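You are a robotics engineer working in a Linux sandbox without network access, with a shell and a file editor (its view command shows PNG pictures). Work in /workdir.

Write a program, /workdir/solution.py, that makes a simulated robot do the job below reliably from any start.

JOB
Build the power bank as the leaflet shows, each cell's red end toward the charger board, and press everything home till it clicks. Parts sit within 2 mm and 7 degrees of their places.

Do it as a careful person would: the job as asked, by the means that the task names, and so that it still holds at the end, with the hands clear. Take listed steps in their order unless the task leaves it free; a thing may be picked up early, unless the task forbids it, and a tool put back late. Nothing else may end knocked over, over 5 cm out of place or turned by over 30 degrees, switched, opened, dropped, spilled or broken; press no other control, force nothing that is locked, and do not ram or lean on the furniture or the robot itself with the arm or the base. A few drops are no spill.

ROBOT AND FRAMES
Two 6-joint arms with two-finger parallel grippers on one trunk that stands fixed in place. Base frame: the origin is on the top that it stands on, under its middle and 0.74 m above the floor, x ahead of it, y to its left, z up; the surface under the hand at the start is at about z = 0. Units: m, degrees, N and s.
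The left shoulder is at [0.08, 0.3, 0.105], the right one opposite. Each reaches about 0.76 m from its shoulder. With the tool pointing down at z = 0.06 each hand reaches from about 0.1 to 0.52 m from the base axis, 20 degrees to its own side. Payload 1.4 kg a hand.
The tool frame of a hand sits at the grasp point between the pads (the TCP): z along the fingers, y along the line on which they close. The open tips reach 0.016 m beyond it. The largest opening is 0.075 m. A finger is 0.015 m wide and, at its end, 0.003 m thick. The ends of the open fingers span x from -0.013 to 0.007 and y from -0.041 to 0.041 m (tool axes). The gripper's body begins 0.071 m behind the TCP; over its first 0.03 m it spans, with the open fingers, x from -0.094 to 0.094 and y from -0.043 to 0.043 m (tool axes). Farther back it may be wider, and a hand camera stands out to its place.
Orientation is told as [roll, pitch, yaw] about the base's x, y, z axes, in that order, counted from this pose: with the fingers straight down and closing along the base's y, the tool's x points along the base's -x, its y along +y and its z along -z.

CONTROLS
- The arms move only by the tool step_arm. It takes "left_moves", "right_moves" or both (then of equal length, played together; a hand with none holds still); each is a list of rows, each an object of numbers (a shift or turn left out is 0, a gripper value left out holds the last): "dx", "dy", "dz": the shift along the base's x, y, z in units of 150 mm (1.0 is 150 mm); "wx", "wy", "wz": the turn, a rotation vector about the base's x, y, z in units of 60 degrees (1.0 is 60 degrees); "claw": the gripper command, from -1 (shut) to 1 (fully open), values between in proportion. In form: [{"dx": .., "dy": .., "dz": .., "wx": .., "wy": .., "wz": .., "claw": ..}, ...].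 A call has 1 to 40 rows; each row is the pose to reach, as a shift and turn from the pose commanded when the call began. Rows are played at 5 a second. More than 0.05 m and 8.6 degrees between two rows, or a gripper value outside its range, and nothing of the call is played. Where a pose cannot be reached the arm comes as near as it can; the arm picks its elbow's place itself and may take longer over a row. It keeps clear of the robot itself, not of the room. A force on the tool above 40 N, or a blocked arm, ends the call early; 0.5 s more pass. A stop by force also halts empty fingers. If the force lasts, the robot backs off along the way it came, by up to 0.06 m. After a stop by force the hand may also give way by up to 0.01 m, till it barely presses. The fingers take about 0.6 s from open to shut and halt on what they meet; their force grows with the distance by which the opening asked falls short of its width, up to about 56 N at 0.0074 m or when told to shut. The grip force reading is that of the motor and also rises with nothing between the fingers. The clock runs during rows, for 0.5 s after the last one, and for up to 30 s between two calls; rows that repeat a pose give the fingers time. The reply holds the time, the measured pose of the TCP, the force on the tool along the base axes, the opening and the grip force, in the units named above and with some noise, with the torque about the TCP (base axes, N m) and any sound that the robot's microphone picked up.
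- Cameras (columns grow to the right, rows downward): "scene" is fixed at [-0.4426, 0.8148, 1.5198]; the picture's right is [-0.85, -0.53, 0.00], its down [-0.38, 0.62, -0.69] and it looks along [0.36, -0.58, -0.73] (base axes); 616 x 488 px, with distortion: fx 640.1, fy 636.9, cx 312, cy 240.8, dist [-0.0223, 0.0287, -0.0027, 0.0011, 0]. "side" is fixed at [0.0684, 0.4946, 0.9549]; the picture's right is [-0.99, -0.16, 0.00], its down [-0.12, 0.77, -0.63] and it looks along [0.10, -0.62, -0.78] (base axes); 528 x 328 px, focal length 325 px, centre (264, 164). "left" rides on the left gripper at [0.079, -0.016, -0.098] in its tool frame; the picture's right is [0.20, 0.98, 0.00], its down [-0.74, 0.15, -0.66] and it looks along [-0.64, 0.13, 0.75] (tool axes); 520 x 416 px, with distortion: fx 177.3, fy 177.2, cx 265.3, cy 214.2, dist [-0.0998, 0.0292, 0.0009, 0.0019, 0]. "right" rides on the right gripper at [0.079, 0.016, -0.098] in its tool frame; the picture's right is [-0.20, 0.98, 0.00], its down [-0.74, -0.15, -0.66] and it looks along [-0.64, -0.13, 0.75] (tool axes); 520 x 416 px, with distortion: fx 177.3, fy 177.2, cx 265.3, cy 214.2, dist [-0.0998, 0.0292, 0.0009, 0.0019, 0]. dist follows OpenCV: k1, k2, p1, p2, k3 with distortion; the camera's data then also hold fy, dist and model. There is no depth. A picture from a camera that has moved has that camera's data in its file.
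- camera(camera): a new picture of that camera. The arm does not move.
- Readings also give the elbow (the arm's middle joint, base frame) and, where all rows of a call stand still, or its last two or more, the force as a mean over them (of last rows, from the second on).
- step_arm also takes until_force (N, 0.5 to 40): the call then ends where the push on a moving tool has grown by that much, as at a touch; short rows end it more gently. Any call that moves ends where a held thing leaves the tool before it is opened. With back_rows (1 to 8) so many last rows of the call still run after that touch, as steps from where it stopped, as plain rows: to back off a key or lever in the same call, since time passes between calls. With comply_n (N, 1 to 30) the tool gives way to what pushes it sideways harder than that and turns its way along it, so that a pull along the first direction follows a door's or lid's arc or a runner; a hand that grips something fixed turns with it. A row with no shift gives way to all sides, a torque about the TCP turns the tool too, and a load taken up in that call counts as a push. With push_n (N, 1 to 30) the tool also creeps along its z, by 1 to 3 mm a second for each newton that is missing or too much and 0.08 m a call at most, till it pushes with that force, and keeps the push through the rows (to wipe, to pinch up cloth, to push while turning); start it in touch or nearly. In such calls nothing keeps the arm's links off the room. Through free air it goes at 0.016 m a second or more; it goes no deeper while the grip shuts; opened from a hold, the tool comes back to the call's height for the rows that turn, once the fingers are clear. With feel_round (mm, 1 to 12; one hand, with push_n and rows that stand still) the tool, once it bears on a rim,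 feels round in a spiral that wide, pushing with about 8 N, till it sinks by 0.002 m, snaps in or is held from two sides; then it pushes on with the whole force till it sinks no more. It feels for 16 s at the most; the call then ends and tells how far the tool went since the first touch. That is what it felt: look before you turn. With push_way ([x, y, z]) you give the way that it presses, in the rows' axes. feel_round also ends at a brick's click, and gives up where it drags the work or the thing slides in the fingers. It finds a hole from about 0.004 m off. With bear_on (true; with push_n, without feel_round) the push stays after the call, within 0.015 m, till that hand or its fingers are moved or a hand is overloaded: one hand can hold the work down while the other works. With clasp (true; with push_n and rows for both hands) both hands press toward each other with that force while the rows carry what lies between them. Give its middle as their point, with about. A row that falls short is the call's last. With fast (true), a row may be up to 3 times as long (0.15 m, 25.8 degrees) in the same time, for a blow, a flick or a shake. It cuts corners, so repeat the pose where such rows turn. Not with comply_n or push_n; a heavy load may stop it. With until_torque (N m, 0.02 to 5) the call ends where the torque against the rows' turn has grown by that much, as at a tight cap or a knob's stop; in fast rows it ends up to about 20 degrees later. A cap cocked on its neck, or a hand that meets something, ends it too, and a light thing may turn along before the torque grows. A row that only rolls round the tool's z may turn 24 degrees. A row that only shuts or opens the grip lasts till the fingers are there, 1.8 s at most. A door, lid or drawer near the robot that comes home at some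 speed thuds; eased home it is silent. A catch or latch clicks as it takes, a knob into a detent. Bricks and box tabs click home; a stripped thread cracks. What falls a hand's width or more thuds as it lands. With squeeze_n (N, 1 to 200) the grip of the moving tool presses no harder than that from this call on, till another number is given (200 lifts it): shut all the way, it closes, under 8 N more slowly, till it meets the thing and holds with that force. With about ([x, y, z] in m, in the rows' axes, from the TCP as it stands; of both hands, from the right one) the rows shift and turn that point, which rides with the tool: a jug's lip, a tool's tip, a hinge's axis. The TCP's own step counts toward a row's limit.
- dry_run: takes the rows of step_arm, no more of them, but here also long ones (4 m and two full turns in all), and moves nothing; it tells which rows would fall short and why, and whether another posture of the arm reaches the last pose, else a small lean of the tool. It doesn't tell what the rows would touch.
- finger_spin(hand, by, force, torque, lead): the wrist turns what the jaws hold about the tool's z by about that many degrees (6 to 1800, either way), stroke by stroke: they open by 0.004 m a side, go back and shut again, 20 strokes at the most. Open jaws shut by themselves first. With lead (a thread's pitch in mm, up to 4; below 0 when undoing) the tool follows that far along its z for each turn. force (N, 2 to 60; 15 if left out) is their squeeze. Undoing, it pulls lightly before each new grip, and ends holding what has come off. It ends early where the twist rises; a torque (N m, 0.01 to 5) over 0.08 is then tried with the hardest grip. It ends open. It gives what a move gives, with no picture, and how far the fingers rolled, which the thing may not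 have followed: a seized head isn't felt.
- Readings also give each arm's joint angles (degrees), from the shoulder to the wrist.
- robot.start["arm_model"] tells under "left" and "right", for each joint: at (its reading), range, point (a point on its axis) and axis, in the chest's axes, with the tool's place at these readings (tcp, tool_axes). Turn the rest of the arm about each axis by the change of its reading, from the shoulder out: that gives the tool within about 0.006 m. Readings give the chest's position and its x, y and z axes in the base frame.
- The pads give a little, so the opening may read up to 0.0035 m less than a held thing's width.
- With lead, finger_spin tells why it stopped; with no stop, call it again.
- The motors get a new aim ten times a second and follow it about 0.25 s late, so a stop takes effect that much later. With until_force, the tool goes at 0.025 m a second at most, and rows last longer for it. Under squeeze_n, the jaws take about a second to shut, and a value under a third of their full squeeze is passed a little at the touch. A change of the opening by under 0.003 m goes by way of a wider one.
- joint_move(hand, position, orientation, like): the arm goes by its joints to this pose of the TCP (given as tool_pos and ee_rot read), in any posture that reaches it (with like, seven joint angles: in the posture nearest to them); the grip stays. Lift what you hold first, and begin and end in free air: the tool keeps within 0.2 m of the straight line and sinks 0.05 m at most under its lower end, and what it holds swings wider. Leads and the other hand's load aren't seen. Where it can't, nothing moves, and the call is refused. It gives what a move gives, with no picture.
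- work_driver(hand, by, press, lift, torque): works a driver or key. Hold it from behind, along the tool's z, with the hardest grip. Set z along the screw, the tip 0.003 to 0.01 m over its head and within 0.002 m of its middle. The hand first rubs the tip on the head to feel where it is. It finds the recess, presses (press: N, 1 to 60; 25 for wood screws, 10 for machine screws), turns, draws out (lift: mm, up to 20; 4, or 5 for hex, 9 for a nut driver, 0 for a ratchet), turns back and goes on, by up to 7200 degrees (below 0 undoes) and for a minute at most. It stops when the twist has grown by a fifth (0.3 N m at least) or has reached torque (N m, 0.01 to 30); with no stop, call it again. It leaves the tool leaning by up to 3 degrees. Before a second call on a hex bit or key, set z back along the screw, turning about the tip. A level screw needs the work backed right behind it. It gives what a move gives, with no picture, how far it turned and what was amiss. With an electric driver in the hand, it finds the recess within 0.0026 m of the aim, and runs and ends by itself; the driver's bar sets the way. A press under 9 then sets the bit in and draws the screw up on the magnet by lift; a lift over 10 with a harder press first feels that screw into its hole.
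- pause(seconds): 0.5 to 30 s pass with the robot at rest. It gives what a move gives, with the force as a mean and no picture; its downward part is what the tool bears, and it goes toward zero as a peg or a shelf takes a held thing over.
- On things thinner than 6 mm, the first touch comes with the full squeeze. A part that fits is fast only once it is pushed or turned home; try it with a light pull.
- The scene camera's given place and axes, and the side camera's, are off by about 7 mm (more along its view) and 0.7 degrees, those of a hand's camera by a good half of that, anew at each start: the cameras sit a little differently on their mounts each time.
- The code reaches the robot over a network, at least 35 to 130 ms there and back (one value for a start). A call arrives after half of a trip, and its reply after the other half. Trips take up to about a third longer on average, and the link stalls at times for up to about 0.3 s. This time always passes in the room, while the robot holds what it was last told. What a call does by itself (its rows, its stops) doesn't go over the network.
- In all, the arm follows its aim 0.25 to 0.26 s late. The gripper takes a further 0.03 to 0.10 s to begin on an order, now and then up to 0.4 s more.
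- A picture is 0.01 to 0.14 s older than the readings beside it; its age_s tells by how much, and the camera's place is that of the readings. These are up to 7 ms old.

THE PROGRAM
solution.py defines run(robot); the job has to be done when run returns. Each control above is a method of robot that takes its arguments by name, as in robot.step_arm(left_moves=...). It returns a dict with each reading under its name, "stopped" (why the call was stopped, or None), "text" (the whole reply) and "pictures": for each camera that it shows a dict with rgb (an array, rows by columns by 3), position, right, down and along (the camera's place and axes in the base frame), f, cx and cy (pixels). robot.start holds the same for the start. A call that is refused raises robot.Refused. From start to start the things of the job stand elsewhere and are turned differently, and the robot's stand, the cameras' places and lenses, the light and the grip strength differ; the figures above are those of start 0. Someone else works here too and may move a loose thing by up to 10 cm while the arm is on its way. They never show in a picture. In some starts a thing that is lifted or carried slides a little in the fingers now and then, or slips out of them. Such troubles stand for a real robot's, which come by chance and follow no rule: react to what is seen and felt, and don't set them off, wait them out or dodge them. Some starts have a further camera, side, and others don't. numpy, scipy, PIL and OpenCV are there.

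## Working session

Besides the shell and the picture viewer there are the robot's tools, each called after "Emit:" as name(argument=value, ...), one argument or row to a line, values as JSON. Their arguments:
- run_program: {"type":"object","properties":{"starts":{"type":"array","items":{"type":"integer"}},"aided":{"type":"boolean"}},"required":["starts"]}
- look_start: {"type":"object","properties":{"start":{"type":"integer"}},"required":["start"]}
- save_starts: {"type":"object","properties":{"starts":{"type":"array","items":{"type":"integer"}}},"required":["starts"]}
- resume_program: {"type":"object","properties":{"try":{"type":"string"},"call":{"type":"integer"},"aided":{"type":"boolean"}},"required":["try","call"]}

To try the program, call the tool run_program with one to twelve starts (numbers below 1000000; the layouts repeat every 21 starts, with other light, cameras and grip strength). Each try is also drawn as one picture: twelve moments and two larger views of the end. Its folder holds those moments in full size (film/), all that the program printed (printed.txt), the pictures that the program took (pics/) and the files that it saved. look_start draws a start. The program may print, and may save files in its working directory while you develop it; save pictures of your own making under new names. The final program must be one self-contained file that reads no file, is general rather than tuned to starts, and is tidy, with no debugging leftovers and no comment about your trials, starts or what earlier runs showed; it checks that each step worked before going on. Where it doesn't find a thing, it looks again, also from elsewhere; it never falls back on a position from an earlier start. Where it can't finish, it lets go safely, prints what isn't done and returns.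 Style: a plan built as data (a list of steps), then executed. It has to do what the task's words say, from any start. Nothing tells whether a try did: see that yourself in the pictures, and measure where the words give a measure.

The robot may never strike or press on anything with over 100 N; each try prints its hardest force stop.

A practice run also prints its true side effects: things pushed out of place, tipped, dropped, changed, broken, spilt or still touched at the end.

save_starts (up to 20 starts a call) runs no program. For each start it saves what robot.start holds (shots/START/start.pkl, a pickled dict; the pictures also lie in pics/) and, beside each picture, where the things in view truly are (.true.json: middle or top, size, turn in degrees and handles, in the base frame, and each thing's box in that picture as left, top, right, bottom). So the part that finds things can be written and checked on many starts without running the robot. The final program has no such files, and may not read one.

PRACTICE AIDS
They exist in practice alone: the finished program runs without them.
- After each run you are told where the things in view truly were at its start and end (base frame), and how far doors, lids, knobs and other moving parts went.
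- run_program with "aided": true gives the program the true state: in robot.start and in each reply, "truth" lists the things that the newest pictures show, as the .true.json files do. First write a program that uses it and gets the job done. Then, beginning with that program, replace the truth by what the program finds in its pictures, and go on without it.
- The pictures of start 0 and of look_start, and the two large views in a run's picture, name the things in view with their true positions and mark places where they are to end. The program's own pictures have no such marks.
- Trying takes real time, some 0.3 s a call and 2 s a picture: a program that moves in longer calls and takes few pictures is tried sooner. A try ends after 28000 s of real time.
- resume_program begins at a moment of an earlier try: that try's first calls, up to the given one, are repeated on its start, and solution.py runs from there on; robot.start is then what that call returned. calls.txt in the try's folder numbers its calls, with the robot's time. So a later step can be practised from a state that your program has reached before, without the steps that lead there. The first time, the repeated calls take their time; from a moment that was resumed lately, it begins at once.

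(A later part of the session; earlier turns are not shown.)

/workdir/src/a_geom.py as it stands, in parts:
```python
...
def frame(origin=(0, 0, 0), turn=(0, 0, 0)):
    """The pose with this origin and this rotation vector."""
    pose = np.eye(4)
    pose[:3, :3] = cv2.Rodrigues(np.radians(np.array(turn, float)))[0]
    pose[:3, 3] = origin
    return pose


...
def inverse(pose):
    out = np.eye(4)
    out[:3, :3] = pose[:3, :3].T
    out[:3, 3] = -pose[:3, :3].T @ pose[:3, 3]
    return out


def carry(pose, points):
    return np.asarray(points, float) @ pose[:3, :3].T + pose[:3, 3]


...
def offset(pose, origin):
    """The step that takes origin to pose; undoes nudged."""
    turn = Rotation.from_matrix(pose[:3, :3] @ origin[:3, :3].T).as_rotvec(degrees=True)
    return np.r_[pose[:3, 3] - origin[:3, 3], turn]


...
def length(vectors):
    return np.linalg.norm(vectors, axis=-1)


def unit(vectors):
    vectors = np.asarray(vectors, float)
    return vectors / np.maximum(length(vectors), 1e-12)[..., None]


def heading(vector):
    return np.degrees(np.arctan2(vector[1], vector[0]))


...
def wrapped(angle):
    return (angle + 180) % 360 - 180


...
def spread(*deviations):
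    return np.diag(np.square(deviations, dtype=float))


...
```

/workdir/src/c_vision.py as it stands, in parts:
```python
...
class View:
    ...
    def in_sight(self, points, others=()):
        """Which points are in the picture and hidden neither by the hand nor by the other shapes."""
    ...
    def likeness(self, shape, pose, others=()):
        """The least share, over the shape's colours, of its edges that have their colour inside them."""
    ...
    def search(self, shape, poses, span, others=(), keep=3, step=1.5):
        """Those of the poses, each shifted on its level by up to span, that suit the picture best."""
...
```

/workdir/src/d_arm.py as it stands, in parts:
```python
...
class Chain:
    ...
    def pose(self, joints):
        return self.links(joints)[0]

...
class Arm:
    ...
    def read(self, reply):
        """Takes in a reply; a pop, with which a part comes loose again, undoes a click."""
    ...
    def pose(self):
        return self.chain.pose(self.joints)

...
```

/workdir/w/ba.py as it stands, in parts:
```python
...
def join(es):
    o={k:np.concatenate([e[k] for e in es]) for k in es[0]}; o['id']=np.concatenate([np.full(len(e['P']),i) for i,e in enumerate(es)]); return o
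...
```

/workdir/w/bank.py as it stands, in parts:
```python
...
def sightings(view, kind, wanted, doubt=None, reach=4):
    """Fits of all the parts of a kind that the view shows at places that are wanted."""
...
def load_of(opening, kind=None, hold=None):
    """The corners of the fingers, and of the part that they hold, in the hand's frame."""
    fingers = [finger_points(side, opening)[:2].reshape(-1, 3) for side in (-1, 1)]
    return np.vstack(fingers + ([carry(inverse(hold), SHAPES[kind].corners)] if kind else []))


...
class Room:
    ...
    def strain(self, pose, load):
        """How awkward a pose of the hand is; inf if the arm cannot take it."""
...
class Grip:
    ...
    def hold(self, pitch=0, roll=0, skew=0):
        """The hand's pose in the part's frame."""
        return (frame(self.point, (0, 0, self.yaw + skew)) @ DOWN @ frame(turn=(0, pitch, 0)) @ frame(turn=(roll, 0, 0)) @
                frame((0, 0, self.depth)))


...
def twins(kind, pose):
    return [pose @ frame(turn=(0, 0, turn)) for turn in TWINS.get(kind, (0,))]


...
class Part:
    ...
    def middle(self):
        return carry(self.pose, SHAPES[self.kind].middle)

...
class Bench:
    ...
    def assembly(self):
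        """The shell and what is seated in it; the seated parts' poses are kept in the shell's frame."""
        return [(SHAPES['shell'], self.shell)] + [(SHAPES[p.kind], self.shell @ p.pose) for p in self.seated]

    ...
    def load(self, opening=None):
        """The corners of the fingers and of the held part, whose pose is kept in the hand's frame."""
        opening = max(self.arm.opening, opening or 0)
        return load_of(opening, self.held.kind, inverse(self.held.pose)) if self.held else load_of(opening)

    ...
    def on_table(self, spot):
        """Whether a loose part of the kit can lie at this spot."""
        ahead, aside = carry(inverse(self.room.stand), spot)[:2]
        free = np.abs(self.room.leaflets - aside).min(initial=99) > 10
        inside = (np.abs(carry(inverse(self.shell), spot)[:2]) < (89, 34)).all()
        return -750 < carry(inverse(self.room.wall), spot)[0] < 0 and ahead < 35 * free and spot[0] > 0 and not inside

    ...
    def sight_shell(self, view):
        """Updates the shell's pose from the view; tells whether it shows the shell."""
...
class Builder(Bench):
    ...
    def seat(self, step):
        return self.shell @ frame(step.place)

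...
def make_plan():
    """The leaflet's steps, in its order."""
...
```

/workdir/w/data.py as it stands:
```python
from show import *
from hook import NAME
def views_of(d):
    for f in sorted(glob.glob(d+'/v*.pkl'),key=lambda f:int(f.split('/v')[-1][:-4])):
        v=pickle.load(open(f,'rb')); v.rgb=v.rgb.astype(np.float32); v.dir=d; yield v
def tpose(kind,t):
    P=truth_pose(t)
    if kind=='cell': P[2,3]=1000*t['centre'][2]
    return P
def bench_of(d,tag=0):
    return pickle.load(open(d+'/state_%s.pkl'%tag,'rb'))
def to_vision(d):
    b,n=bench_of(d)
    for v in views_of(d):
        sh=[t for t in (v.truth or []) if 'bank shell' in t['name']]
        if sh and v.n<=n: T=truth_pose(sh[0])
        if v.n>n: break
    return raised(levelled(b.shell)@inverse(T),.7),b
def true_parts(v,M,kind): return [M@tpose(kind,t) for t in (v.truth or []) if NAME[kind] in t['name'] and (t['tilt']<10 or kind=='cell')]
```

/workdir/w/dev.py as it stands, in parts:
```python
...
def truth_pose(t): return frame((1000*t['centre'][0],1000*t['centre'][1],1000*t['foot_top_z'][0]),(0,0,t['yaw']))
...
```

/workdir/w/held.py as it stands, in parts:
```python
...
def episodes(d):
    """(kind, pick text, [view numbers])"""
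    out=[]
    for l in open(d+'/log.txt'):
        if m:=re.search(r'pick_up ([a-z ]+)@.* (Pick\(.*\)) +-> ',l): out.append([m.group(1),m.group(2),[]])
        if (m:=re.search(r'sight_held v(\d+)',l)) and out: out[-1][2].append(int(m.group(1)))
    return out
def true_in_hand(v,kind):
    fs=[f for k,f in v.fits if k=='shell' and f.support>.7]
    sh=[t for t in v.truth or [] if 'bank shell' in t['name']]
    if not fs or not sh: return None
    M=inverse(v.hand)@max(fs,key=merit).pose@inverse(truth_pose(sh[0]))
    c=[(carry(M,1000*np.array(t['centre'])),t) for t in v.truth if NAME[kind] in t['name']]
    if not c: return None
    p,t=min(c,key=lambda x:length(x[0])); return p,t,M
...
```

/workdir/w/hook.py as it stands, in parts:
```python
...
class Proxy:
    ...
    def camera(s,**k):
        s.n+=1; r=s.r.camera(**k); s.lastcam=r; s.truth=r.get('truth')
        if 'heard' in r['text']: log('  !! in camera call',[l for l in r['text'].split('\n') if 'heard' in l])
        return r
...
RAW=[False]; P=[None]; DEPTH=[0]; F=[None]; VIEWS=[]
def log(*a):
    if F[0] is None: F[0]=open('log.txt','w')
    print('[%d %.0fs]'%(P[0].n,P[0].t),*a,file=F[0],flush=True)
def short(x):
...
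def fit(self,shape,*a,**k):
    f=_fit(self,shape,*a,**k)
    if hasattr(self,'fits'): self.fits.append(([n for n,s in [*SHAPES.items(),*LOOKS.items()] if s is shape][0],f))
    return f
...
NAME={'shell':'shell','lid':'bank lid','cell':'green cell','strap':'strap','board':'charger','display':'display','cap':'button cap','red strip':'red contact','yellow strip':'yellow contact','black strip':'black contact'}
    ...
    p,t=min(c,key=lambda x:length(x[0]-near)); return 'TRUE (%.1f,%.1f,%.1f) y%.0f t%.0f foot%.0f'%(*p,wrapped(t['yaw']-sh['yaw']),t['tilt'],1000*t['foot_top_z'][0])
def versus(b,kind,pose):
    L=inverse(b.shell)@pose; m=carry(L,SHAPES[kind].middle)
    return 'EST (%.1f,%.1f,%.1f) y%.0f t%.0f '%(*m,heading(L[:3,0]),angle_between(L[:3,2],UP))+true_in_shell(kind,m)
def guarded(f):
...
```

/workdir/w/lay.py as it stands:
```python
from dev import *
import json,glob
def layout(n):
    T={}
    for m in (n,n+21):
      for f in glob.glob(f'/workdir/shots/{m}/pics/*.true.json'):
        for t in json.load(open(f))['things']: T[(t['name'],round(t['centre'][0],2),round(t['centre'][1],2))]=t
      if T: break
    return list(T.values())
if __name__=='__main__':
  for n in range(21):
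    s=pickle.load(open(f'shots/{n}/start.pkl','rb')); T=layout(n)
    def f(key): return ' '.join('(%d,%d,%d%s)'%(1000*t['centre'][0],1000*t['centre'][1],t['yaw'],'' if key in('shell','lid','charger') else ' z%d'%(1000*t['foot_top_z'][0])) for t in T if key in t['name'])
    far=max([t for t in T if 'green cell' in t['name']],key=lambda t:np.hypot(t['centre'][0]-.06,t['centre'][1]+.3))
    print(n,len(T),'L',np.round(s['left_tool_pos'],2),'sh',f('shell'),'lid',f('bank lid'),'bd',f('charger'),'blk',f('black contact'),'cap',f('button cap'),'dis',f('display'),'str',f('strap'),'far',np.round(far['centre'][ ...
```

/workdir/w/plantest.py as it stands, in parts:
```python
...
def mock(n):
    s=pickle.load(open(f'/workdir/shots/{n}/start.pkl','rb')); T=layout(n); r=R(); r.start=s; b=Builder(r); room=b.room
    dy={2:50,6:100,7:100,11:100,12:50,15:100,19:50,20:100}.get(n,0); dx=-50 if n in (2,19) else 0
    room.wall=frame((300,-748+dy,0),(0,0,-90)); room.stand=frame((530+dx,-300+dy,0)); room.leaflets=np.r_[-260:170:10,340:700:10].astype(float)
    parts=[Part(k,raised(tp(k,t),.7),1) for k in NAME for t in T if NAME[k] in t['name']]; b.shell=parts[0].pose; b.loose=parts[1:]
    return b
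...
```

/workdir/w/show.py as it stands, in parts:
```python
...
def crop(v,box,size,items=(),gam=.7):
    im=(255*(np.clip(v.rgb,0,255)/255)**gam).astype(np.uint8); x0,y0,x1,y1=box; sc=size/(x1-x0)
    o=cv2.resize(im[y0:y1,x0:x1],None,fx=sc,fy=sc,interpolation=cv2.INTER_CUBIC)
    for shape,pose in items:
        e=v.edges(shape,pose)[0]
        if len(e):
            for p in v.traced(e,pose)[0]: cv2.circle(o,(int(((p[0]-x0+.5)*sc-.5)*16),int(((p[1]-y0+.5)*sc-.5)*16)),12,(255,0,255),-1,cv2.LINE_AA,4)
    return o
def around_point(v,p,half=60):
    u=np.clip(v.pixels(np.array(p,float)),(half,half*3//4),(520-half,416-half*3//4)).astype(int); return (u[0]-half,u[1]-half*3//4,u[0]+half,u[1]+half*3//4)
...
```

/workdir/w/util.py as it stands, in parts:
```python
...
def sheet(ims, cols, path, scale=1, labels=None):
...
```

View /workdir/w/a.png

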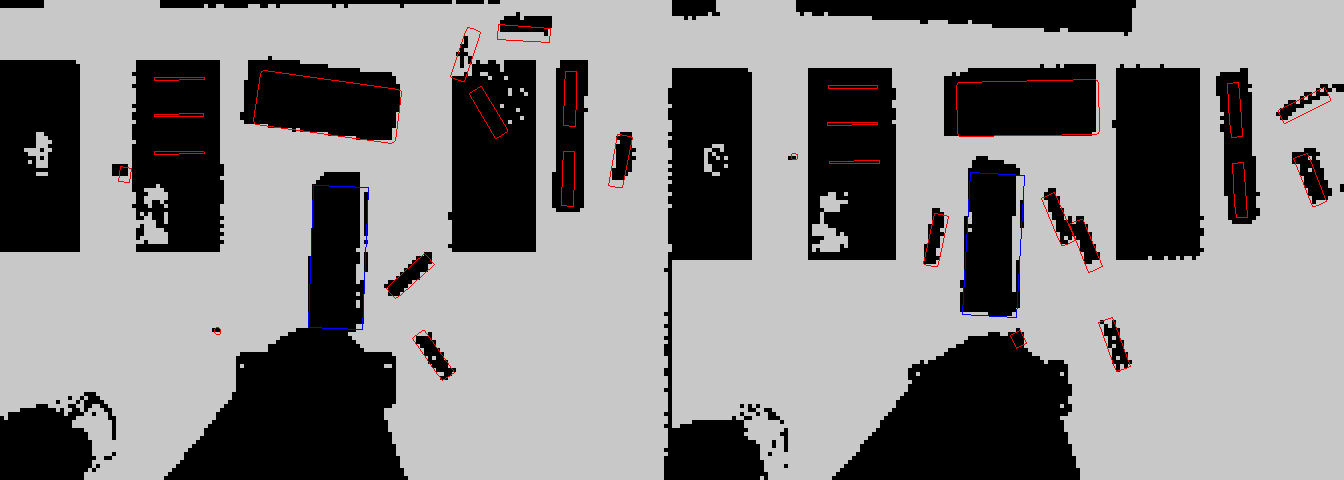

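```bash
cd /workdir
cd w && cat > t41.py <<'E'
from plantest import *
plan=make_plan()
def costs(b,S):
    out=[]
    for st in plan:
        best=np.inf
        for g in GRIPS[st.kind]:
            if g.fits and g.cost==0:
                for tw in twins(st.kind,np.eye(4))[::3 if st.kind=='cap' else 1]:
                    best=min(best,b.room.strain(S@frame(st.place)@tw@g.hold(),load_of(g.width,st.kind,g.hold())))
        out.append(best)
    return np.array(out)
for n in range(21):
    b=mock(n); t=time.time(); c=costs(b,b.shell); v=b.shell[:3,3]-b.arm.chain.foot
    print(n,'r%.0f b%.0f yaw%.0f'%(length(v),heading(v),wrapped(heading(b.shell[:3,0])-heading(v))),c.round(1),'%.1fs'%(time.time()-t))
b=mock(4)
for r in (130,150,170,200,250,300):
    print(r,[(y,round(costs(b,frame(b.arm.chain.foot+(r,0,0),(0,0,y))).max(),1)) for y in range(-180,180,30)])
E
python t41.py | sed -E 's/np.float64//g; s/ +/ /g'
```

```text
0 r210 b-86 yaw14 [inf 1. 2.2 1.1 1.2 1.3 0.4 0.4 0.4 0.3 0.4 0.2 1.1 1.2 0.2] 0.1s
1 r158 b-9 yaw7 [inf inf inf inf 1.3 1.3 inf inf inf 0.2 0.3 0.1 3.5 1.3 3.2] 0.1s
2 r189 b9 yaw-98 [1. 0.3 0.4 0.4 0.2 0.3 1.2 1.2 1.2 1.3 1.3 1.3 0.2 0.3 1.2] 0.2s
3 r219 b8 yaw-101 [1. 0.3 0.5 0.4 0.2 0.2 1.2 1.2 1.2 1.4 1.4 1.4 0.3 0.1 1.2] 0.2s
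4 r221 b-5 yaw-85 [1.2 0.2 0.2 0.2 0.2 0.4 1.4 1.4 1.5 1.2 1.1 1.2 0.1 0.3 1.3] 0.1s
5 r233 b1 yaw-92 [1.1 0.3 0.3 0.3 0.1 0.3 1.3 1.3 1.4 1.3 1.3 1.3 0.2 0.2 1.3] 0.1s
6 r217 b34 yaw169 [0.2 0.2 1.3 1.2 1.2 2.9 0.3 0.3 0.2 0.5 0.4 1. 1.2 1.2 0.2] 0.1s
7 r209 b26 yaw62 [1.3 0.2 0.2 0.2 0.5 0.7 1.1 1.1 1. 0.9 0.9 0.8 0.4 0.6 0.9] 0.1s
8 r163 b-21 yaw12 [inf inf inf inf 1.2 1.3 inf inf inf 0.3 0.3 0.2 2.2 1.2 2.3] 0.1s
9 r182 b-1 yaw-3 [inf 2.8 inf inf 1.3 1.4 1.7 2.7 0.8 0.2 0.2 0.2 1.5 1.3 0.3] 0.1s
10 r213 b-7 yaw-91 [1.1 0.3 0.3 0.3 0.1 0.3 1.3 1.3 1.4 1.3 1.2 1.3 0.1 0.2 1.3] 0.1s
11 r195 b23 yaw-86 [1.1 0.3 0.3 0.2 0.2 0.4 1.4 1.4 1.4 1.2 1.1 1.2 0.1 0.3 1.3] 0.1s
12 r231 b12 yaw-93 [1.1 0.3 0.3 0.3 0.1 0.3 1.3 1.3 1.4 1.3 1.3 1.3 0.2 0.2 1.3] 0.1s
13 r225 b-7 yaw-84 [1.2 0.2 0.2 0.2 0.2 0.4 1.4 1.4 1.5 1.2 1.1 1.2 0.1 0.3 1.3] 0.1s
14 r222 b-3 yaw-83 [1.2 0.2 0.2 0.2 0.2 0.4 1.4 1.4 1.4 1.2 1.1 1.2 0.1 0.3 1.3] 0.1s
15 r249 b22 yaw-111 [0.9 0.2 0.6 0.5 0.3 0.1 1.1 1. 1.1 1.3 1.3 1.3 0.4 0.2 1.1] 0.1s
16 r181 b6 yaw-6 [inf 4. inf 5.8 1.3 1.4 1.5 2.8 0.7 0.2 0.1 0.3 1.5 1.3 0.3] 0.1s
17 r208 b-8 yaw-74 [1.3 0.2 0.1 0.1 0.3 0.6 1.3 1.2 1.3 1. 1. 1.1 0.2 0.4 1.1] 0.1s
18 r221 b-2 yaw-103 [1. 0.3 0.5 0.4 0.2 0.2 1.2 1.1 1.2 1.4 1.4 1.5 0.3 0.1 1.2] 0.1s
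19 r171 b19 yaw-107 [0.8 0.2 0.6 0.5 0.5 1.6 1.1 1. 1.1 1.5 3.2 1.4 0.4 1.4 1.1] 0.1s
20 r159 b19 yaw87 [1. 0.4 1.1 0.7 1.2 0.5 1.5 1.3 3.5 1.1 1.2 1.3 2.7 0.4 1.6] 0.1s
130 [(-180, (inf)), (-150, (inf)), (-120, (inf)), (-90, (inf)), (-60, (inf)), (-30, (inf)), (0, (inf)), (30, (inf)), (60, (inf)), (90, (inf)), (120, (inf)), (150, (inf))]
150 [(-180, (inf)), (-150, (inf)), (-120, (inf)), (-90, (inf)), (-60, (inf)), (-30, (inf)), (0, (inf)), (30, (inf)), (60, (inf)), (90, (inf)), (120, (inf)), (150, (inf))]
170 [(-180, (inf)), (-150, (inf)), (-120, (inf)), (-90, (1.8)), (-60, (inf)), (-30, (inf)), (0, (inf)), (30, (inf)), (60, (inf)), (90, (1.8)), (120, (inf)), (150, (inf))]
200 [(-180, (inf)), (-150, (4.0)), (-120, (1.2)), (-90, (1.4)), (-60, (1.3)), (-30, (1.6)), (0, (inf)), (30, (1.8)), (60, (1.3)), (90, (1.4)), (120, (1.2)), (150, (3.2))]
250 [(-180, (1.5)), (-150, (1.1)), (-120, (1.2)), (-90, (1.4)), (-60, (1.2)), (-30, (1.1)), (0, (1.5)), (30, (1.1)), (60, (1.2)), (90, (1.4)), (120, (1.2)), (150, (1.1))]
300 [(-180, (1.5)), (-150, (1.1)), (-120, (1.2)), (-90, (1.5)), (-60, (1.2)), (-30, (1.2)), (0, (1.6)), (30, (1.2)), (60, (1.2)), (90, (1.5)), (120, (1.2)), (150, (1.1))]
```

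```bash
cd /workdir/w && python - <<'E' | sed -E 's/ +/ /g'
from held import *
for d in sorted(glob.glob('/workdir/runs/03[45]_start*')):
    out=[]
    for kind,pick,ns in episodes(d):
        zs=[]
        for n in ns[:5]:
            v=pickle.load(open(f'{d}/v{n}.pkl','rb')); r=true_in_hand(v,kind)
            if r is not None: zs.append(r[0][2])
        z0=float(pick.split(',')[2].split()[0])-SHAPES[kind].middle[2]
        if zs: out.append('%s%.0f%s'%(kind[:2],zs[0]-z0,'>%.0f'%(zs[-1]-z0) if abs(zs[-1]-zs[0])>1.8 else ''))
    print(d[-11:],' '.join(out))
E
grep -h "left the tool" /workdir/runs/03[345]_start*/log.txt -c; grep "left the tool" /workdir/runs/03[345]_start*/log.txt | cut -c1-110
```

```text
034_start10 bo-1 ca1 re2 ye2 ce-0
034_start13 ca1 di2 re-1 ye-0 ce1 ce0 ce6 ce1 ce-1 st1 st1
034_start15 bo1 ca5 di2
034_start17 ca-0 di2 re2 ye0 ce-0 ce1 ce1
/034_start3 bo0 ca5 di2 re1 ye1 ce0 ce-1 ce1 ce-0 st-0 st-1 li2
/034_start5 bo-2 ca-0 di3 re2 ce-0 ce0 ce0 ce4
/035_start0 
/035_start1 
035_start10 bo0 ca0 di1 re2 ye-1 bl0
035_start13 bo0 ca1 di0 re1 ye1 bl2 ce1 ce4 ce2 ce3 ce1
035_start14 bo-1 ca2 di-0 re1 ye1 bl2 ce3
035_start15 bo0 ca-2 di1 re0 ye1 bl-0 ce2 ce1 ce1 ce-1 ce-2 ce-0 st1 st1 li4
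035_start17 bo-1 ca0 di1 re-0 ye1 bl1 ce2 ce0 ce1 ce-2
/035_start2 bo-2 ca-2 di1 re-0 ye-1 bl-0 ce-1 ce0 ce-0 ce-2 ce-1 st-2 st-1 li1
035_start20 bo1 ca2 di-2 re2 ye-2 bl-0 ce0 ce-0 ce1 ce0 ce1 ce-0 st2 st-0
/035_start6 
/035_start7 
/035_start9 
0
0
0
0
0
0
0
0
0
0
0
0
3
0
0
2
0
0
0
0
/workdir/runs/035_start14/log.txt:[413 628s]    !! stopped in row 9 (right hand): the held thing left the tool
/workdir/runs/035_start14/log.txt:[413 628s]   glide P(119.6,-527.4,48.7 h91.9 t0.2) None shake=1 TROUBLE stop
/workdir/runs/035_start14/log.txt:[413 628s]  settle P(119.6,-527.4,48.7 h91.9 t0.2) within=1 tries=4 TROUBLE 
/workdir/runs/035_start2/log.txt:[1018 1208s]    !! stopped in row 7 (right hand): the held thing left the too
/workdir/runs/035_start2/log.txt:[1018 1208s]  settle P(267.0,-259.3,84.2 h-168.5 t0.3) within=1 tries=4 TROUB
```

```bash
cd /workdir && grep -v "?? dry" runs/035_start14/log.txt | awk '{n=substr($1,2)+0; if (n>=398 && n<=442) print}' | sed -E 's/ +/ /g' | cut -c1-210 | head -40; grep -E "^ *(412|413|414) " runs/035_start14/calls.txt | cut -c1-200; cat runs/035_start14/printed.txt | head
```

```text
[400 609s] sight_loose v400 cell@P(117.9,-531.1,2.7 h91.6 t1.5) 6 -> Fit(P(119.3,-526.8,8.6 h91.9 t0.3) s0.95 v1.00) 
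[400 609s] locate cell@P(118.6,-528.3,8.2 h91.7 t0.5) -> Fit(P(117.9,-527.3,9.8 h91.8 t0.0) s0.95 v1.00) EST (209.1,-183.8,9.6) y177 t0 TRUE (208.9,-182.9,9.0) y177 t0 foot0
[401 609s] choose right cell of the first row -> (cell@P(117.9,-527.3,9.8 h91.8 t0.0) Fit(P(117.9,-527.3,9.8 h91.8 t0.0) s0.95 v1.00) Pick(P(-0.0,0.0,-2.5 h-0.0 t0.0) y180 w18 o30 c0.3)) 
[404 618s] glide P(117.9,-527.3,25.9 h91.8 t0.0) None shake=1 -> None err [-0. 0.62 0.27 0.25 0.04 0.03] F [ 0.2 0.4 -0.6]
[404 618s] settle P(117.9,-527.3,25.9 h91.8 t0.0) within=1.20 -> None err [-0. 0.62 0.27 0.25 0.04 0.03] F [ 0.2 0.4 -0.6]
[405 618s] close_in cell@P(117.9,-527.3,9.8 h91.8 t0.0) Fit(P(117.9,-527.3,9.8 h91.8 t0.0) s0.95 v1.00) Pick(P(-0.0,0.0,-2.5 h-0.0 t0.0) y180 w18 o30 c0.3) -> None END Fit(P(118.4,-527.2,9.7 h91.8 t0.0) s0.90 v
[406 621s] glide P(118.4,-527.2,7.2 h91.8 t0.0) pace=6 shake=0.60 -> None err [ 0.78 0.4 0.16 0.23 -0.16 0.07] F [0. 0.7 0.3]
[407 623s] grip 0 15 -> None 17.1 at P(119.4,-526.8,7.3 h91.9 t0.2)
[408 625s] glide P(118.4,-527.2,19.2 h91.8 t0.0) -> None err [ 1.24 -0.24 -0.95 -0.06 -0.18 0.06] F [-0.5 0.5 -1.1]
[408 625s] pick_up cell@P(118.4,-527.2,9.7 h91.8 t0.0) Pick(P(-0.0,0.0,-2.5 h-0.0 t0.0) y180 w18 o30 c0.3) -> None 
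[408 625s] fetch right cell of the first row -> P(0.0,0.0,0.0 h0.0 t0.0) 
[412 625s] align right cell of the first row P(0.0,0.0,0.0 h0.0 t0.0) TROUBLE there is no clear way
[412 625s] insert right cell of the first row P(0.0,0.0,0.0 h0.0 t0.0) TROUBLE there is no clear way
[412 625s] MISHAP there is no clear way
[413 628s] !! stopped in row 9 (right hand): the held thing left the tool; the commanded pose is now the measured one ['stopped in row 9 (right hand): the held thing left the tool; the commanded pose is now the
[413 628s] glide P(119.6,-527.4,48.7 h91.9 t0.2) None shake=1 TROUBLE stopped in row 9 (right hand): the held thing left the tool; the commanded pose is now the measured one
[413 628s] settle P(119.6,-527.4,48.7 h91.9 t0.2) within=1 tries=4 TROUBLE stopped in row 9 (right hand): the held thing left the tool; the commanded pose is now the measured one
[413 628s] recover -> None 
[413 628s] fetch right cell of the first row -> P(0.0,0.0,0.0 h0.0 t0.0) 
[417 628s] align right cell of the first row P(0.0,0.0,0.0 h0.0 t0.0) TROUBLE there is no clear way
[417 628s] insert right cell of the first row P(0.0,0.0,0.0 h0.0 t0.0) TROUBLE there is no clear way
[417 628s] MISHAP there is no clear way
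[421 640s] settle P(121.5,-527.1,48.1 h92.0 t0.3) within=1 tries=4 -> None err [ 0.01 0.54 -1.21 0.2 0.01 -0.1 ] F [-0.3 1. -0.6]
[421 640s] recover -> None 
[421 640s] find cell -> cell@P(121.5,-527.5,9.0 h92.0 t0.0) 
[424 642s] sight_loose v424 cell@P(121.5,-527.5,9.0 h92.0 t0.0) 12 -> Fit(P(114.0,-535.2,3.6 h89.9 t2.8) s0.90 v1.00) 
[427 644s] sight_loose v427 cell@P(114.0,-535.2,3.6 h89.9 t2.8) 6 -> Fit(P(115.4,-530.5,8.5 h89.8 t0.4) s0.98 v1.00) 
[427 644s] locate cell@P(121.5,-527.5,9.0 h92.0 t0.0) -> Fit(P(114.1,-531.1,9.8 h89.9 t0.0) s0.98 v1.00) EST (212.6,-187.9,9.6) y175 t0 TRUE (211.5,-187.1,9.0) y175 t61 foot-3
[428 644s] choose right cell of the first row -> (cell@P(114.1,-531.1,9.8 h89.9 t0.0) Fit(P(114.1,-531.1,9.8 h89.9 t0.0) s0.98 v1.00) Pick(P(-0.0,0.0,-2.5 h-0.0 t0.0) y180 w18 o30 c0.4)) 
[431 653s] glide P(114.1,-531.2,25.8 h89.9 t0.0) None shake=1 -> None err [-0.35 0.72 0.32 0.15 0.12 -0.18] F [ 0.5 0.1 -0.9]
[431 653s] settle P(114.1,-531.2,25.8 h89.9 t0.0) within=1.20 -> None err [-0.35 0.72 0.32 0.15 0.12 -0.18] F [ 0.5 0.1 -0.9]
[432 653s] close_in cell@P(114.1,-531.1,9.8 h89.9 t0.0) Fit(P(114.1,-531.1,9.8 h89.9 t0.0) s0.98 v1.00) Pick(P(-0.0,0.0,-2.5 h-0.0 t0.0) y180 w18 o30 c0.4) -> None END Fit(P(114.5,-530.9,9.7 h89.7 t0.0) s0.92 v
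[433 656s] glide P(114.5,-530.9,7.2 h89.7 t0.0) pace=6 shake=0.60 -> None err [ 0.3 -0.59 0.5 -0.05 0.02 0. ] F [ 1.4 -1.5 -0.4]
[434 658s] grip 0 15 -> None 17.4 at P(114.7,-531.4,7.6 h89.7 t0.0)
[435 660s] glide P(114.5,-530.9,19.2 h89.7 t0.0) -> None err [-0.05 0.79 -0.52 -0.25 0.01 -0. ] F [ 0.6 -0.1 -0.5]
[435 660s] pick_up cell@P(114.5,-530.9,9.7 h89.7 t0.0) Pick(P(-0.0,0.0,-2.5 h-0.0 t0.0) y180 w18 o30 c0.4) -> None 
[435 660s] fetch right cell of the first row -> P(0.0,0.0,0.0 h0.0 t0.0) 
[439 660s] align right cell of the first row P(0.0,0.0,0.0 h0.0 t0.0) TROUBLE there is no clear way
[439 660s] insert right cell of the first row P(0.0,0.0,0.0 h0.0 t0.0) TROUBLE there is no clear way
[439 660s] MISHAP there is no clear way
412 625.7 s dry_run
413 628.0 s step_arm
414 628.2 s dry_run
display: the display does not go in
red strip: the red strip does not go in
right cell of the first row: there is no clear way
right cell of the first row: there is no clear way
right cell of the first row: there is no clear way
right cell of the first row: there is no clear way
right cell of the first row: there is no clear way
right cell of the first row: there is no clear way
right cell of the first row: there is no clear way
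right cell of the first row: there is no clear way
```

```bash
cd /workdir
cd w && python - <<'E'
from data import *
ims=[];lab=[]
def best(d,point,k,half,size=300):
    c=[]
    for v in views_of(d):
        if v.in_sight(np.array([point],float))[0]: c.append((length(v.camera[:3,3]-point),v))
    for dist,v in sorted(c,key=first)[:k]:
        ims.append(crop(v,around_point(v,point,half),size,[],.8)); lab.append('%d d%.0f'%(v.n,dist))
best('/workdir/runs/035_start7',(417,-348,4),4,20)
best('/workdir/runs/035_start13',(69,-339,4),4,40)
best('/workdir/runs/035_start2',(496,-564,9),4,60)
sheet(ims,4,'a.png',labels=lab)
E
```

```text
(no output)
```

View /workdir/w/a.png

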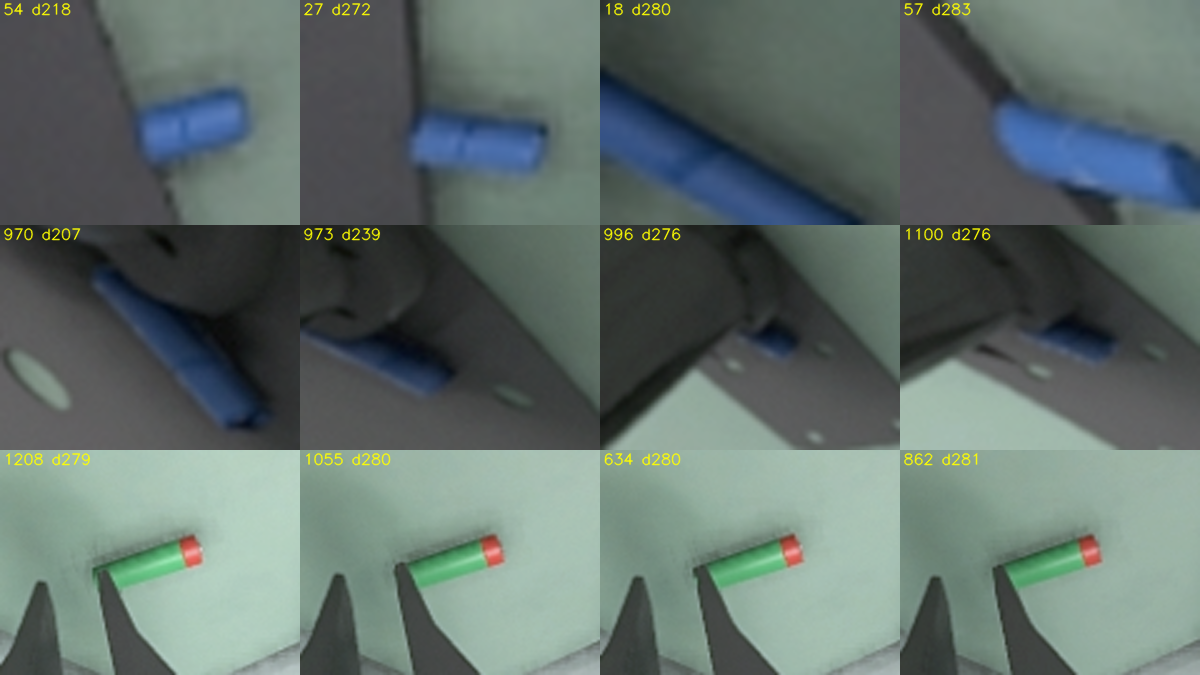

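```bash
cd /workdir/w && python - <<'E'
from data import *
ims=[];lab=[]
def best(d,point,k,half,size=300,nmax=9999):
    c=[]
    for v in views_of(d):
        if v.n>nmax: break
        if v.in_sight(np.array([point],float))[0] and unit(v.camera[:3,3]-point)[2]<.8: c.append((length(v.camera[:3,3]-point),v))
    for dist,v in sorted(c,key=first)[:k]:
        ims.append(crop(v,around_point(v,point,half),size,[],.8)); lab.append('%d d%.0f'%(v.n,dist))
best('/workdir/runs/035_start20',(366,-342,7),2,20,nmax=125)
best('/workdir/runs/035_start17',(428,-31,7),2,20,nmax=125)
best('/workdir/runs/035_start15',(473,-53,7),2,20,nmax=135)
best('/workdir/runs/035_start10',(411,-50,7),2,20,nmax=125)
sheet(ims,4,'a.png',labels=lab)
b,n=bench_of('/workdir/runs/035_start2',12); v=load('35_2',634)
print(b.room.stand[:3,3],b.room.wall[:3,3],[(int(a),int(c)) for a,c in zip(b.room.leaflets,b.room.leaflets[1:]) if c-a>11],b.on_table(np.array([496,-564,9.])),carry(inverse(b.room.stand),[496,-564,9.]))
print([(f.pose[:3,3],f.support) for f in sightings(v,'cell',lambda s:True)])
import json
print([t for t in v.truth if 'cell' in t['name'] and t['centre'][0]>.45])
print([t for t in load('35_7',54).truth if 'button cap' in t['name']])
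E
```

```text
[ 468.05 -285.76    0.  ] [  60.3 -704.     0. ] [(-470, -440), (-440, -320), (-260, -160), (280, 380), (410, 430)] False [  18.22 -279.04    9.  ]
[(array([ 491.23, -564.76,   10.7 ]), np.float64(0.975))]
[{'name': 'round green cell', 'centre': [0.496, -0.564, 0.009], 'size': [0.065, 0.018, 0.018], 'yaw': -113.0, 'tilt': 0, 'foot_top_z': [0.0, 0.018]}]
[{'name': 'blue button cap', 'centre': [0.417, -0.348, 0.004], 'size': [0.008, 0.008, 0.015], 'yaw': -4.0, 'tilt': 90, 'foot_top_z': [-0.001, 0.009]}]
```

View /workdir/w/a.png

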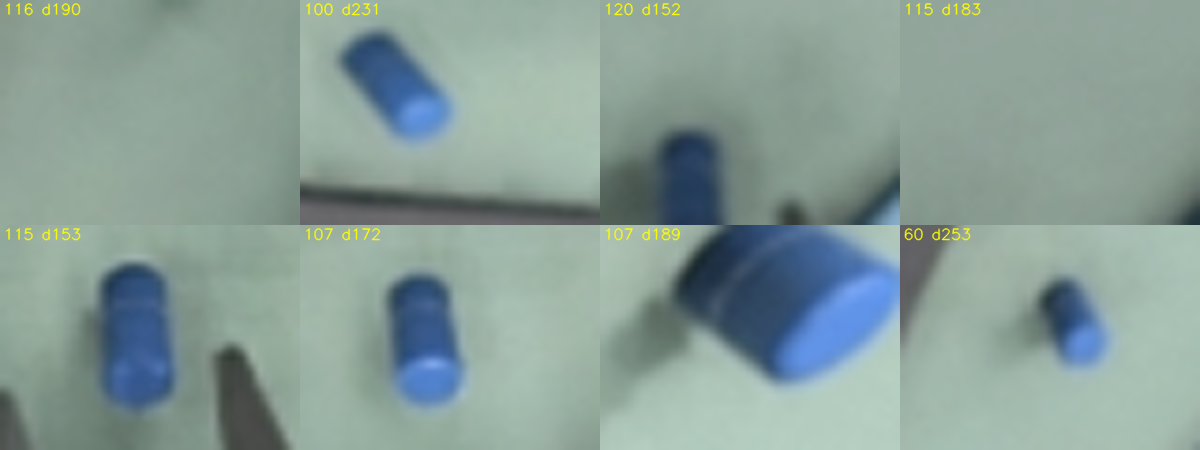

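```bash
cd /workdir
cd w && cat > t42.py <<'E'
from data import *
import re,collections
R=collections.defaultdict(list); plan={s.name:s for s in make_plan()}; order=list(plan)
NEAR=spread(1,1,1.5,2,2,2)
for d in sorted(glob.glob('/workdir/runs/035_start*')):
    L=open(d+'/log.txt').read().split('\n'); todo=[]
    for i,l in enumerate(L):
        if m:=re.search(r'\] +insert (.*?) P\(.*-> None',l):
            for l2 in L[i+1:i+4]:
                if m2:=re.search(r'sight_shell v(\d+)',l2): todo.append(('rel',m.group(1),int(m2.group(1)))); break
        if m:=re.match(r'\[(\d+) .*STATE (.*strip) shell',l): todo.append(('end',m.group(2),int(m.group(1))))
    for tag,name,n in todo:
        st=plan[name]; v=pickle.load(open(f'{d}/v{n}.pkl','rb')); v.rgb=v.rgb.astype(np.float32)
        b,_=bench_of(d,order.index(name)+(tag=='end')); b.seated=[p for p in b.seated if length(p.pose[:3,3]-st.place)>.1]
        b.sight_shell(v); seat=b.seat(st); f=v.fit(SHAPES[st.kind],seat,NEAR,b.assembly(),reach=3)
        sh=[t for t in v.truth if 'bank shell' in t['name']][0]; S=truth_pose(sh)
        c=[(carry(inverse(S),1000*np.array(t['centre']))-carry(frame(st.place),SHAPES[st.kind].middle),t) for t in v.truth if NAME[st.kind] in t['name']]
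        p,t=min(c,key=lambda x:length(x[0])) if c else (np.ones(3)*99,{'tilt':-1})
        e=offset(inverse(b.shell)@f.pose,frame(st.place))
        R[st.kind].append('%s %s %d true %s t%d | s%.2f v%.2f l%.2f %s'%(d[-2:],tag,n,p.round(0).astype(int),t['tilt'],f.support,f.seen,v.likeness(SHAPES[st.kind],f.pose,b.assembly()),e.round(0).astype(int)))
for k in R:
    print(k); print('\n'.join(R[k][:14]))
E
python t42.py | sed -E 's/ +/ /g; s/\[ /[/g'
```

```text
Traceback (most recent call last):
  File "/workdir/w/t42.py", line 15, in <module>
    b.sight_shell(v); seat=b.seat(st); f=v.fit(SHAPES[st.kind],seat,NEAR,b.assembly(),reach=3)
    ~~~~~~~~~~~~~^^^
  File "/workdir/w/hook.py", line 49, in g
    DEPTH[0]-=1; log(' '*DEPTH[0]+name,before,'->',short(r),after(self,a,k,r) if after else ''); return r
                 ~~~^^^^^^^^^^^^^^^^^^^^^^^^^^^^^^^^^^^^^^^^^^^^^^^^^^^^^^^^^^^^^^^^^^^^^^^^^^^
  File "/workdir/w/hook.py", line 29, in log
    print('[%d %.0fs]'%(P[0].n,P[0].t),*a,file=F[0],flush=True)
                        ^^^^^^
AttributeError: 'NoneType' object has no attribute 'n'
```

```bash
cd /workdir/w && python - <<'E'
s=open('hook.py').read()
s=s.replace("def log(*a):\n","def log(*a):\n    if P[0] is None: return\n").replace("def versus(b,kind,pose):\n","def versus(b,kind,pose):\n    if P[0] is None: return ''\n")
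open('hook.py','w').write(s)
E
rm -f log.txt; python t42.py | sed -E 's/ +/ /g; s/\[ /[/g'
```

```text
board
10 rel 93 true [0 1 2] t0 | s0.59 v0.83 l0.18 [0 0 2 1 1 0]
13 rel 100 true [1 1 2] t0 | s0.47 v0.83 l0.14 [0 0 2 0 1 0]
14 rel 102 true [1 0 2] t0 | s0.63 v0.82 l0.58 [0 0 2 2 1 0]
15 rel 94 true [0 0 2] t0 | s0.74 v0.82 l0.22 [1 0 2 1 0 -1]
17 rel 100 true [0 0 2] t0 | s0.44 v0.83 l0.05 [0 0 2 0 2 -1]
t2 rel 93 true [1 -1 2] t0 | s0.78 v0.83 l0.16 [1 0 2 1 0 0]
20 rel 103 true [0 0 2] t0 | s0.80 v0.83 l0.63 [0 0 1 1 -1 0]
cap
10 rel 134 true [1 0 2] t0 | s1.00 v0.86 l1.00 [0 0 0 -1 2 0]
13 rel 137 true [83 -202 -16] t90 | s0.00 v0.97 l0.00 [0 0 0 0 0 0]
14 rel 140 true [0 0 2] t0 | s1.00 v0.86 l1.00 [0 0 0 -1 1 0]
15 rel 138 true [1 0 2] t0 | s0.96 v0.75 l1.00 [0 1 1 1 1 0]
17 rel 137 true [1 1 2] t0 | s1.00 v0.89 l1.00 [0 1 1 1 1 0]
t2 rel 129 true [0 -1 2] t0 | s0.84 v0.89 l1.00 [0 0 0 -1 2 0]
20 rel 142 true [-1 0 2] t0 | s1.00 v0.94 l1.00 [-1 0 1 -1 2 0]
display
10 rel 216 true [1 0 2] t0 | s0.84 v0.70 l0.88 [1 0 2 2 -3 -1]
13 rel 464 true [1 1 2] t0 | s0.86 v0.91 l0.94 [2 0 2 2 -4 0]
14 rel 215 true [1 0 2] t0 | s0.91 v0.73 l0.93 [2 0 2 1 -5 0]
15 rel 188 true [1 1 2] t0 | s0.93 v0.69 l0.93 [1 0 2 0 -3 -1]
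17 rel 181 true [0 1 2] t0 | s0.77 v0.80 l0.74 [1 0 2 2 -2 1]
t2 rel 169 true [0 0 2] t0 | s0.97 v0.79 l0.96 [1 0 2 0 -3 0]
20 rel 209 true [-1 0 2] t0 | s0.79 v0.83 l0.83 [-2 0 2 0 -1 1]
red strip
10 rel 251 true [1 0 0] t0 | s0.90 v0.38 l0.87 [0 0 0 0 0 0]
10 end 259 true [1 0 0] t0 | s1.00 v0.27 l1.00 [0 0 0 0 0 0]
13 rel 506 true [0 1 0] t0 | s0.93 v0.34 l0.89 [0 0 0 0 0 0]
13 end 514 true [0 0 0] t0 | s1.00 v0.28 l1.00 [0 0 0 0 0 0]
14 rel 271 true [1 0 0] t5 | s0.96 v0.32 l0.92 [1 0 0 0 1 0]
14 end 279 true [0 0 0] t0 | s1.00 v0.27 l1.00 [0 0 0 0 0 0]
15 rel 249 true [0 0 0] t5 | s0.96 v0.30 l0.96 [1 0 0 0 1 0]
15 end 257 true [0 0 0] t0 | s1.00 v0.27 l1.00 [0 0 0 0 0 0]
17 rel 221 true [0 -1 0] t0 | s0.94 v0.38 l0.81 [0 0 0 0 0 0]
17 end 229 true [0 -1 0] t0 | s1.00 v0.26 l1.00 [0 0 0 0 0 0]
t2 rel 214 true [0 0 0] t5 | s0.96 v0.34 l0.89 [1 0 0 0 1 0]
t2 end 222 true [0 0 0] t0 | s1.00 v0.27 l1.00 [0 0 0 0 0 0]
20 rel 246 true [0 0 0] t0 | s1.00 v0.40 l0.97 [-1 0 0 1 -1 0]
20 end 256 true [0 0 0] t0 | s0.88 v0.56 l0.98 [0 1 0 1 1 -1]
yellow strip
10 rel 290 true [-1 0 0] t0 | s0.97 v0.37 l0.80 [0 0 0 0 0 0]
10 end 298 true [-1 0 0] t0 | s1.00 v0.29 l0.92 [0 0 0 0 0 0]
13 rel 541 true [-1 -1 0] t0 | s0.85 v0.33 l0.78 [0 0 0 0 0 0]
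13 end 549 true [-1 0 0] t0 | s0.96 v0.30 l0.75 [0 0 1 0 0 0]
14 rel 310 true [0 0 0] t0 | s0.95 v0.26 l0.90 [0 0 0 0 0 0]
14 end 318 true [0 0 0] t0 | s0.96 v0.34 l1.00 [1 0 0 0 -2 0]
15 rel 288 true [0 1 0] t0 | s0.92 v0.29 l0.83 [0 0 0 0 0 0]
15 end 296 true [0 1 0] t0 | s1.00 v0.29 l1.00 [1 0 0 0 -1 1]
17 rel 256 true [0 0 0] t0 | s1.00 v0.38 l0.94 [0 0 -1 0 0 0]
17 end 264 true [0 0 0] t0 | s1.00 v0.33 l1.00 [0 0 0 0 -1 0]
t2 rel 254 true [0 1 0] t0 | s0.90 v0.37 l0.73 [0 0 0 0 0 0]
t2 end 262 true [0 1 0] t0 | s1.00 v0.30 l1.00 [0 0 0 0 -1 1]
20 rel 284 true [0 0 0] t0 | s0.92 v0.29 l0.79 [0 0 0 0 0 -1]
20 end 292 true [0 1 0] t0 | s1.00 v0.12 l1.00 [0 0 0 0 0 0]
black strip
10 rel 329 true [1 0 0] t0 | s0.89 v0.11 l1.00 [1 1 2 1 -2 -3]
10 end 337 true [1 0 0] t0 | s0.00 v0.00 l1.00 [0 0 0 0 0 0]
13 rel 633 true [-5 0 9] t0 | s1.00 v0.33 l1.00 [0 0 0 0 0 0]
13 end 930 true [-15 -1 3] t90 | s0.69 v0.76 l0.06 [0 0 1 1 0 0]
14 rel 346 true [0 1 0] t0 | s0.00 v0.00 l1.00 [0 0 0 0 0 0]
14 end 354 true [0 0 0] t0 | s0.00 v0.00 l0.96 [0 0 0 0 0 0]
15 rel 337 true [0 1 0] t0 | s0.00 v0.00 l1.00 [0 0 0 0 0 0]
15 end 345 true [0 1 0] t0 | s0.00 v0.00 l0.88 [0 0 0 0 0 0]
17 rel 297 true [-5 0 4] t46 | s0.74 v0.23 l0.98 [-1 1 2 1 -1 -1]
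17 end 305 true [-4 -1 4] t46 | s0.00 v0.00 l1.00 [0 0 0 0 0 0]
t2 rel 293 true [0 -1 0] t0 | s0.97 v0.45 l1.00 [2 0 1 0 -3 1]
t2 end 301 true [0 -1 0] t0 | s0.00 v0.00 l1.00 [0 0 0 0 0 0]
20 rel 321 true [0 0 0] t0 | s1.00 v0.21 l1.00 [0 0 0 0 0 0]
20 end 329 true [0 1 0] t0 | s0.89 v0.11 l1.00 [0 0 0 0 0 -1]
cell
13 rel 959 true [0 0 0] t4 | s0.89 v0.69 l0.86 [0 0 0 0 2 0]
13 rel 999 true [1 0 0] t12 | s0.84 v0.74 l0.96 [1 0 -1 0 1 0]
13 rel 1039 true [1 -1 0] t27 | s0.91 v0.66 l0.77 [0 0 -1 0 -1 0]
13 rel 1103 true [0 0 7] t27 | s0.84 v0.86 l0.91 [1 -1 1 0 -1 -2]
14 rel 387 true [0 1 -1] t0 | s0.85 v0.78 l0.93 [1 0 0 0 1 -1]
15 rel 374 true [-1 -1 -1] t22 | s0.94 v0.69 l0.77 [1 -1 0 0 -2 0]
15 rel 422 true [0 0 0] t125 | s0.92 v0.51 l0.79 [1 0 -1 0 -2 0]
15 rel 468 true [0 0 0] t10 | s0.93 v0.43 l0.93 [1 1 0 0 2 0]
15 rel 506 true [-1 1 0] t25 | s0.91 v0.68 l0.62 [0 -1 0 0 -2 -1]
15 rel 554 true [-2 0 0] t10 | s0.90 v0.51 l0.64 [-1 0 0 0 -2 0]
15 rel 599 true [-1 1 0] t5 | s0.86 v0.68 l0.46 [0 0 0 0 0 0]
17 rel 336 true [0 -1 0] t3 | s0.77 v0.85 l0.89 [0 0 0 0 2 0]
17 rel 371 true [0 1 -1] t1 | s0.81 v0.66 l0.86 [1 -1 1 0 1 -2]
17 rel 427 true [0 -2 0] t3 | s0.87 v0.70 l0.85 [0 -1 -1 0 -1 0]
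strap
15 rel 644 true [0 0 1] t0 | s1.00 v0.53 l1.00 [1 0 0 0 -2 -1]
15 rel 676 true [-2 0 1] t4 | s1.00 v0.52 l1.00 [-1 0 0 -1 -1 0]
t2 rel 941 true [-1 0 1] t0 | s1.00 v0.57 l1.00 [0 0 1 -1 0 0]
t2 rel 973 true [-1 -3 1] t0 | s1.00 v0.78 l1.00 [0 0 1 -2 -1 0]
20 rel 663 true [0 0 1] t0 | s1.00 v0.57 l1.00 [0 0 1 1 1 0]
20 rel 692 true [-1 0 1] t0 | s0.97 v0.69 l1.00 [0 -1 1 2 1 -1]
```

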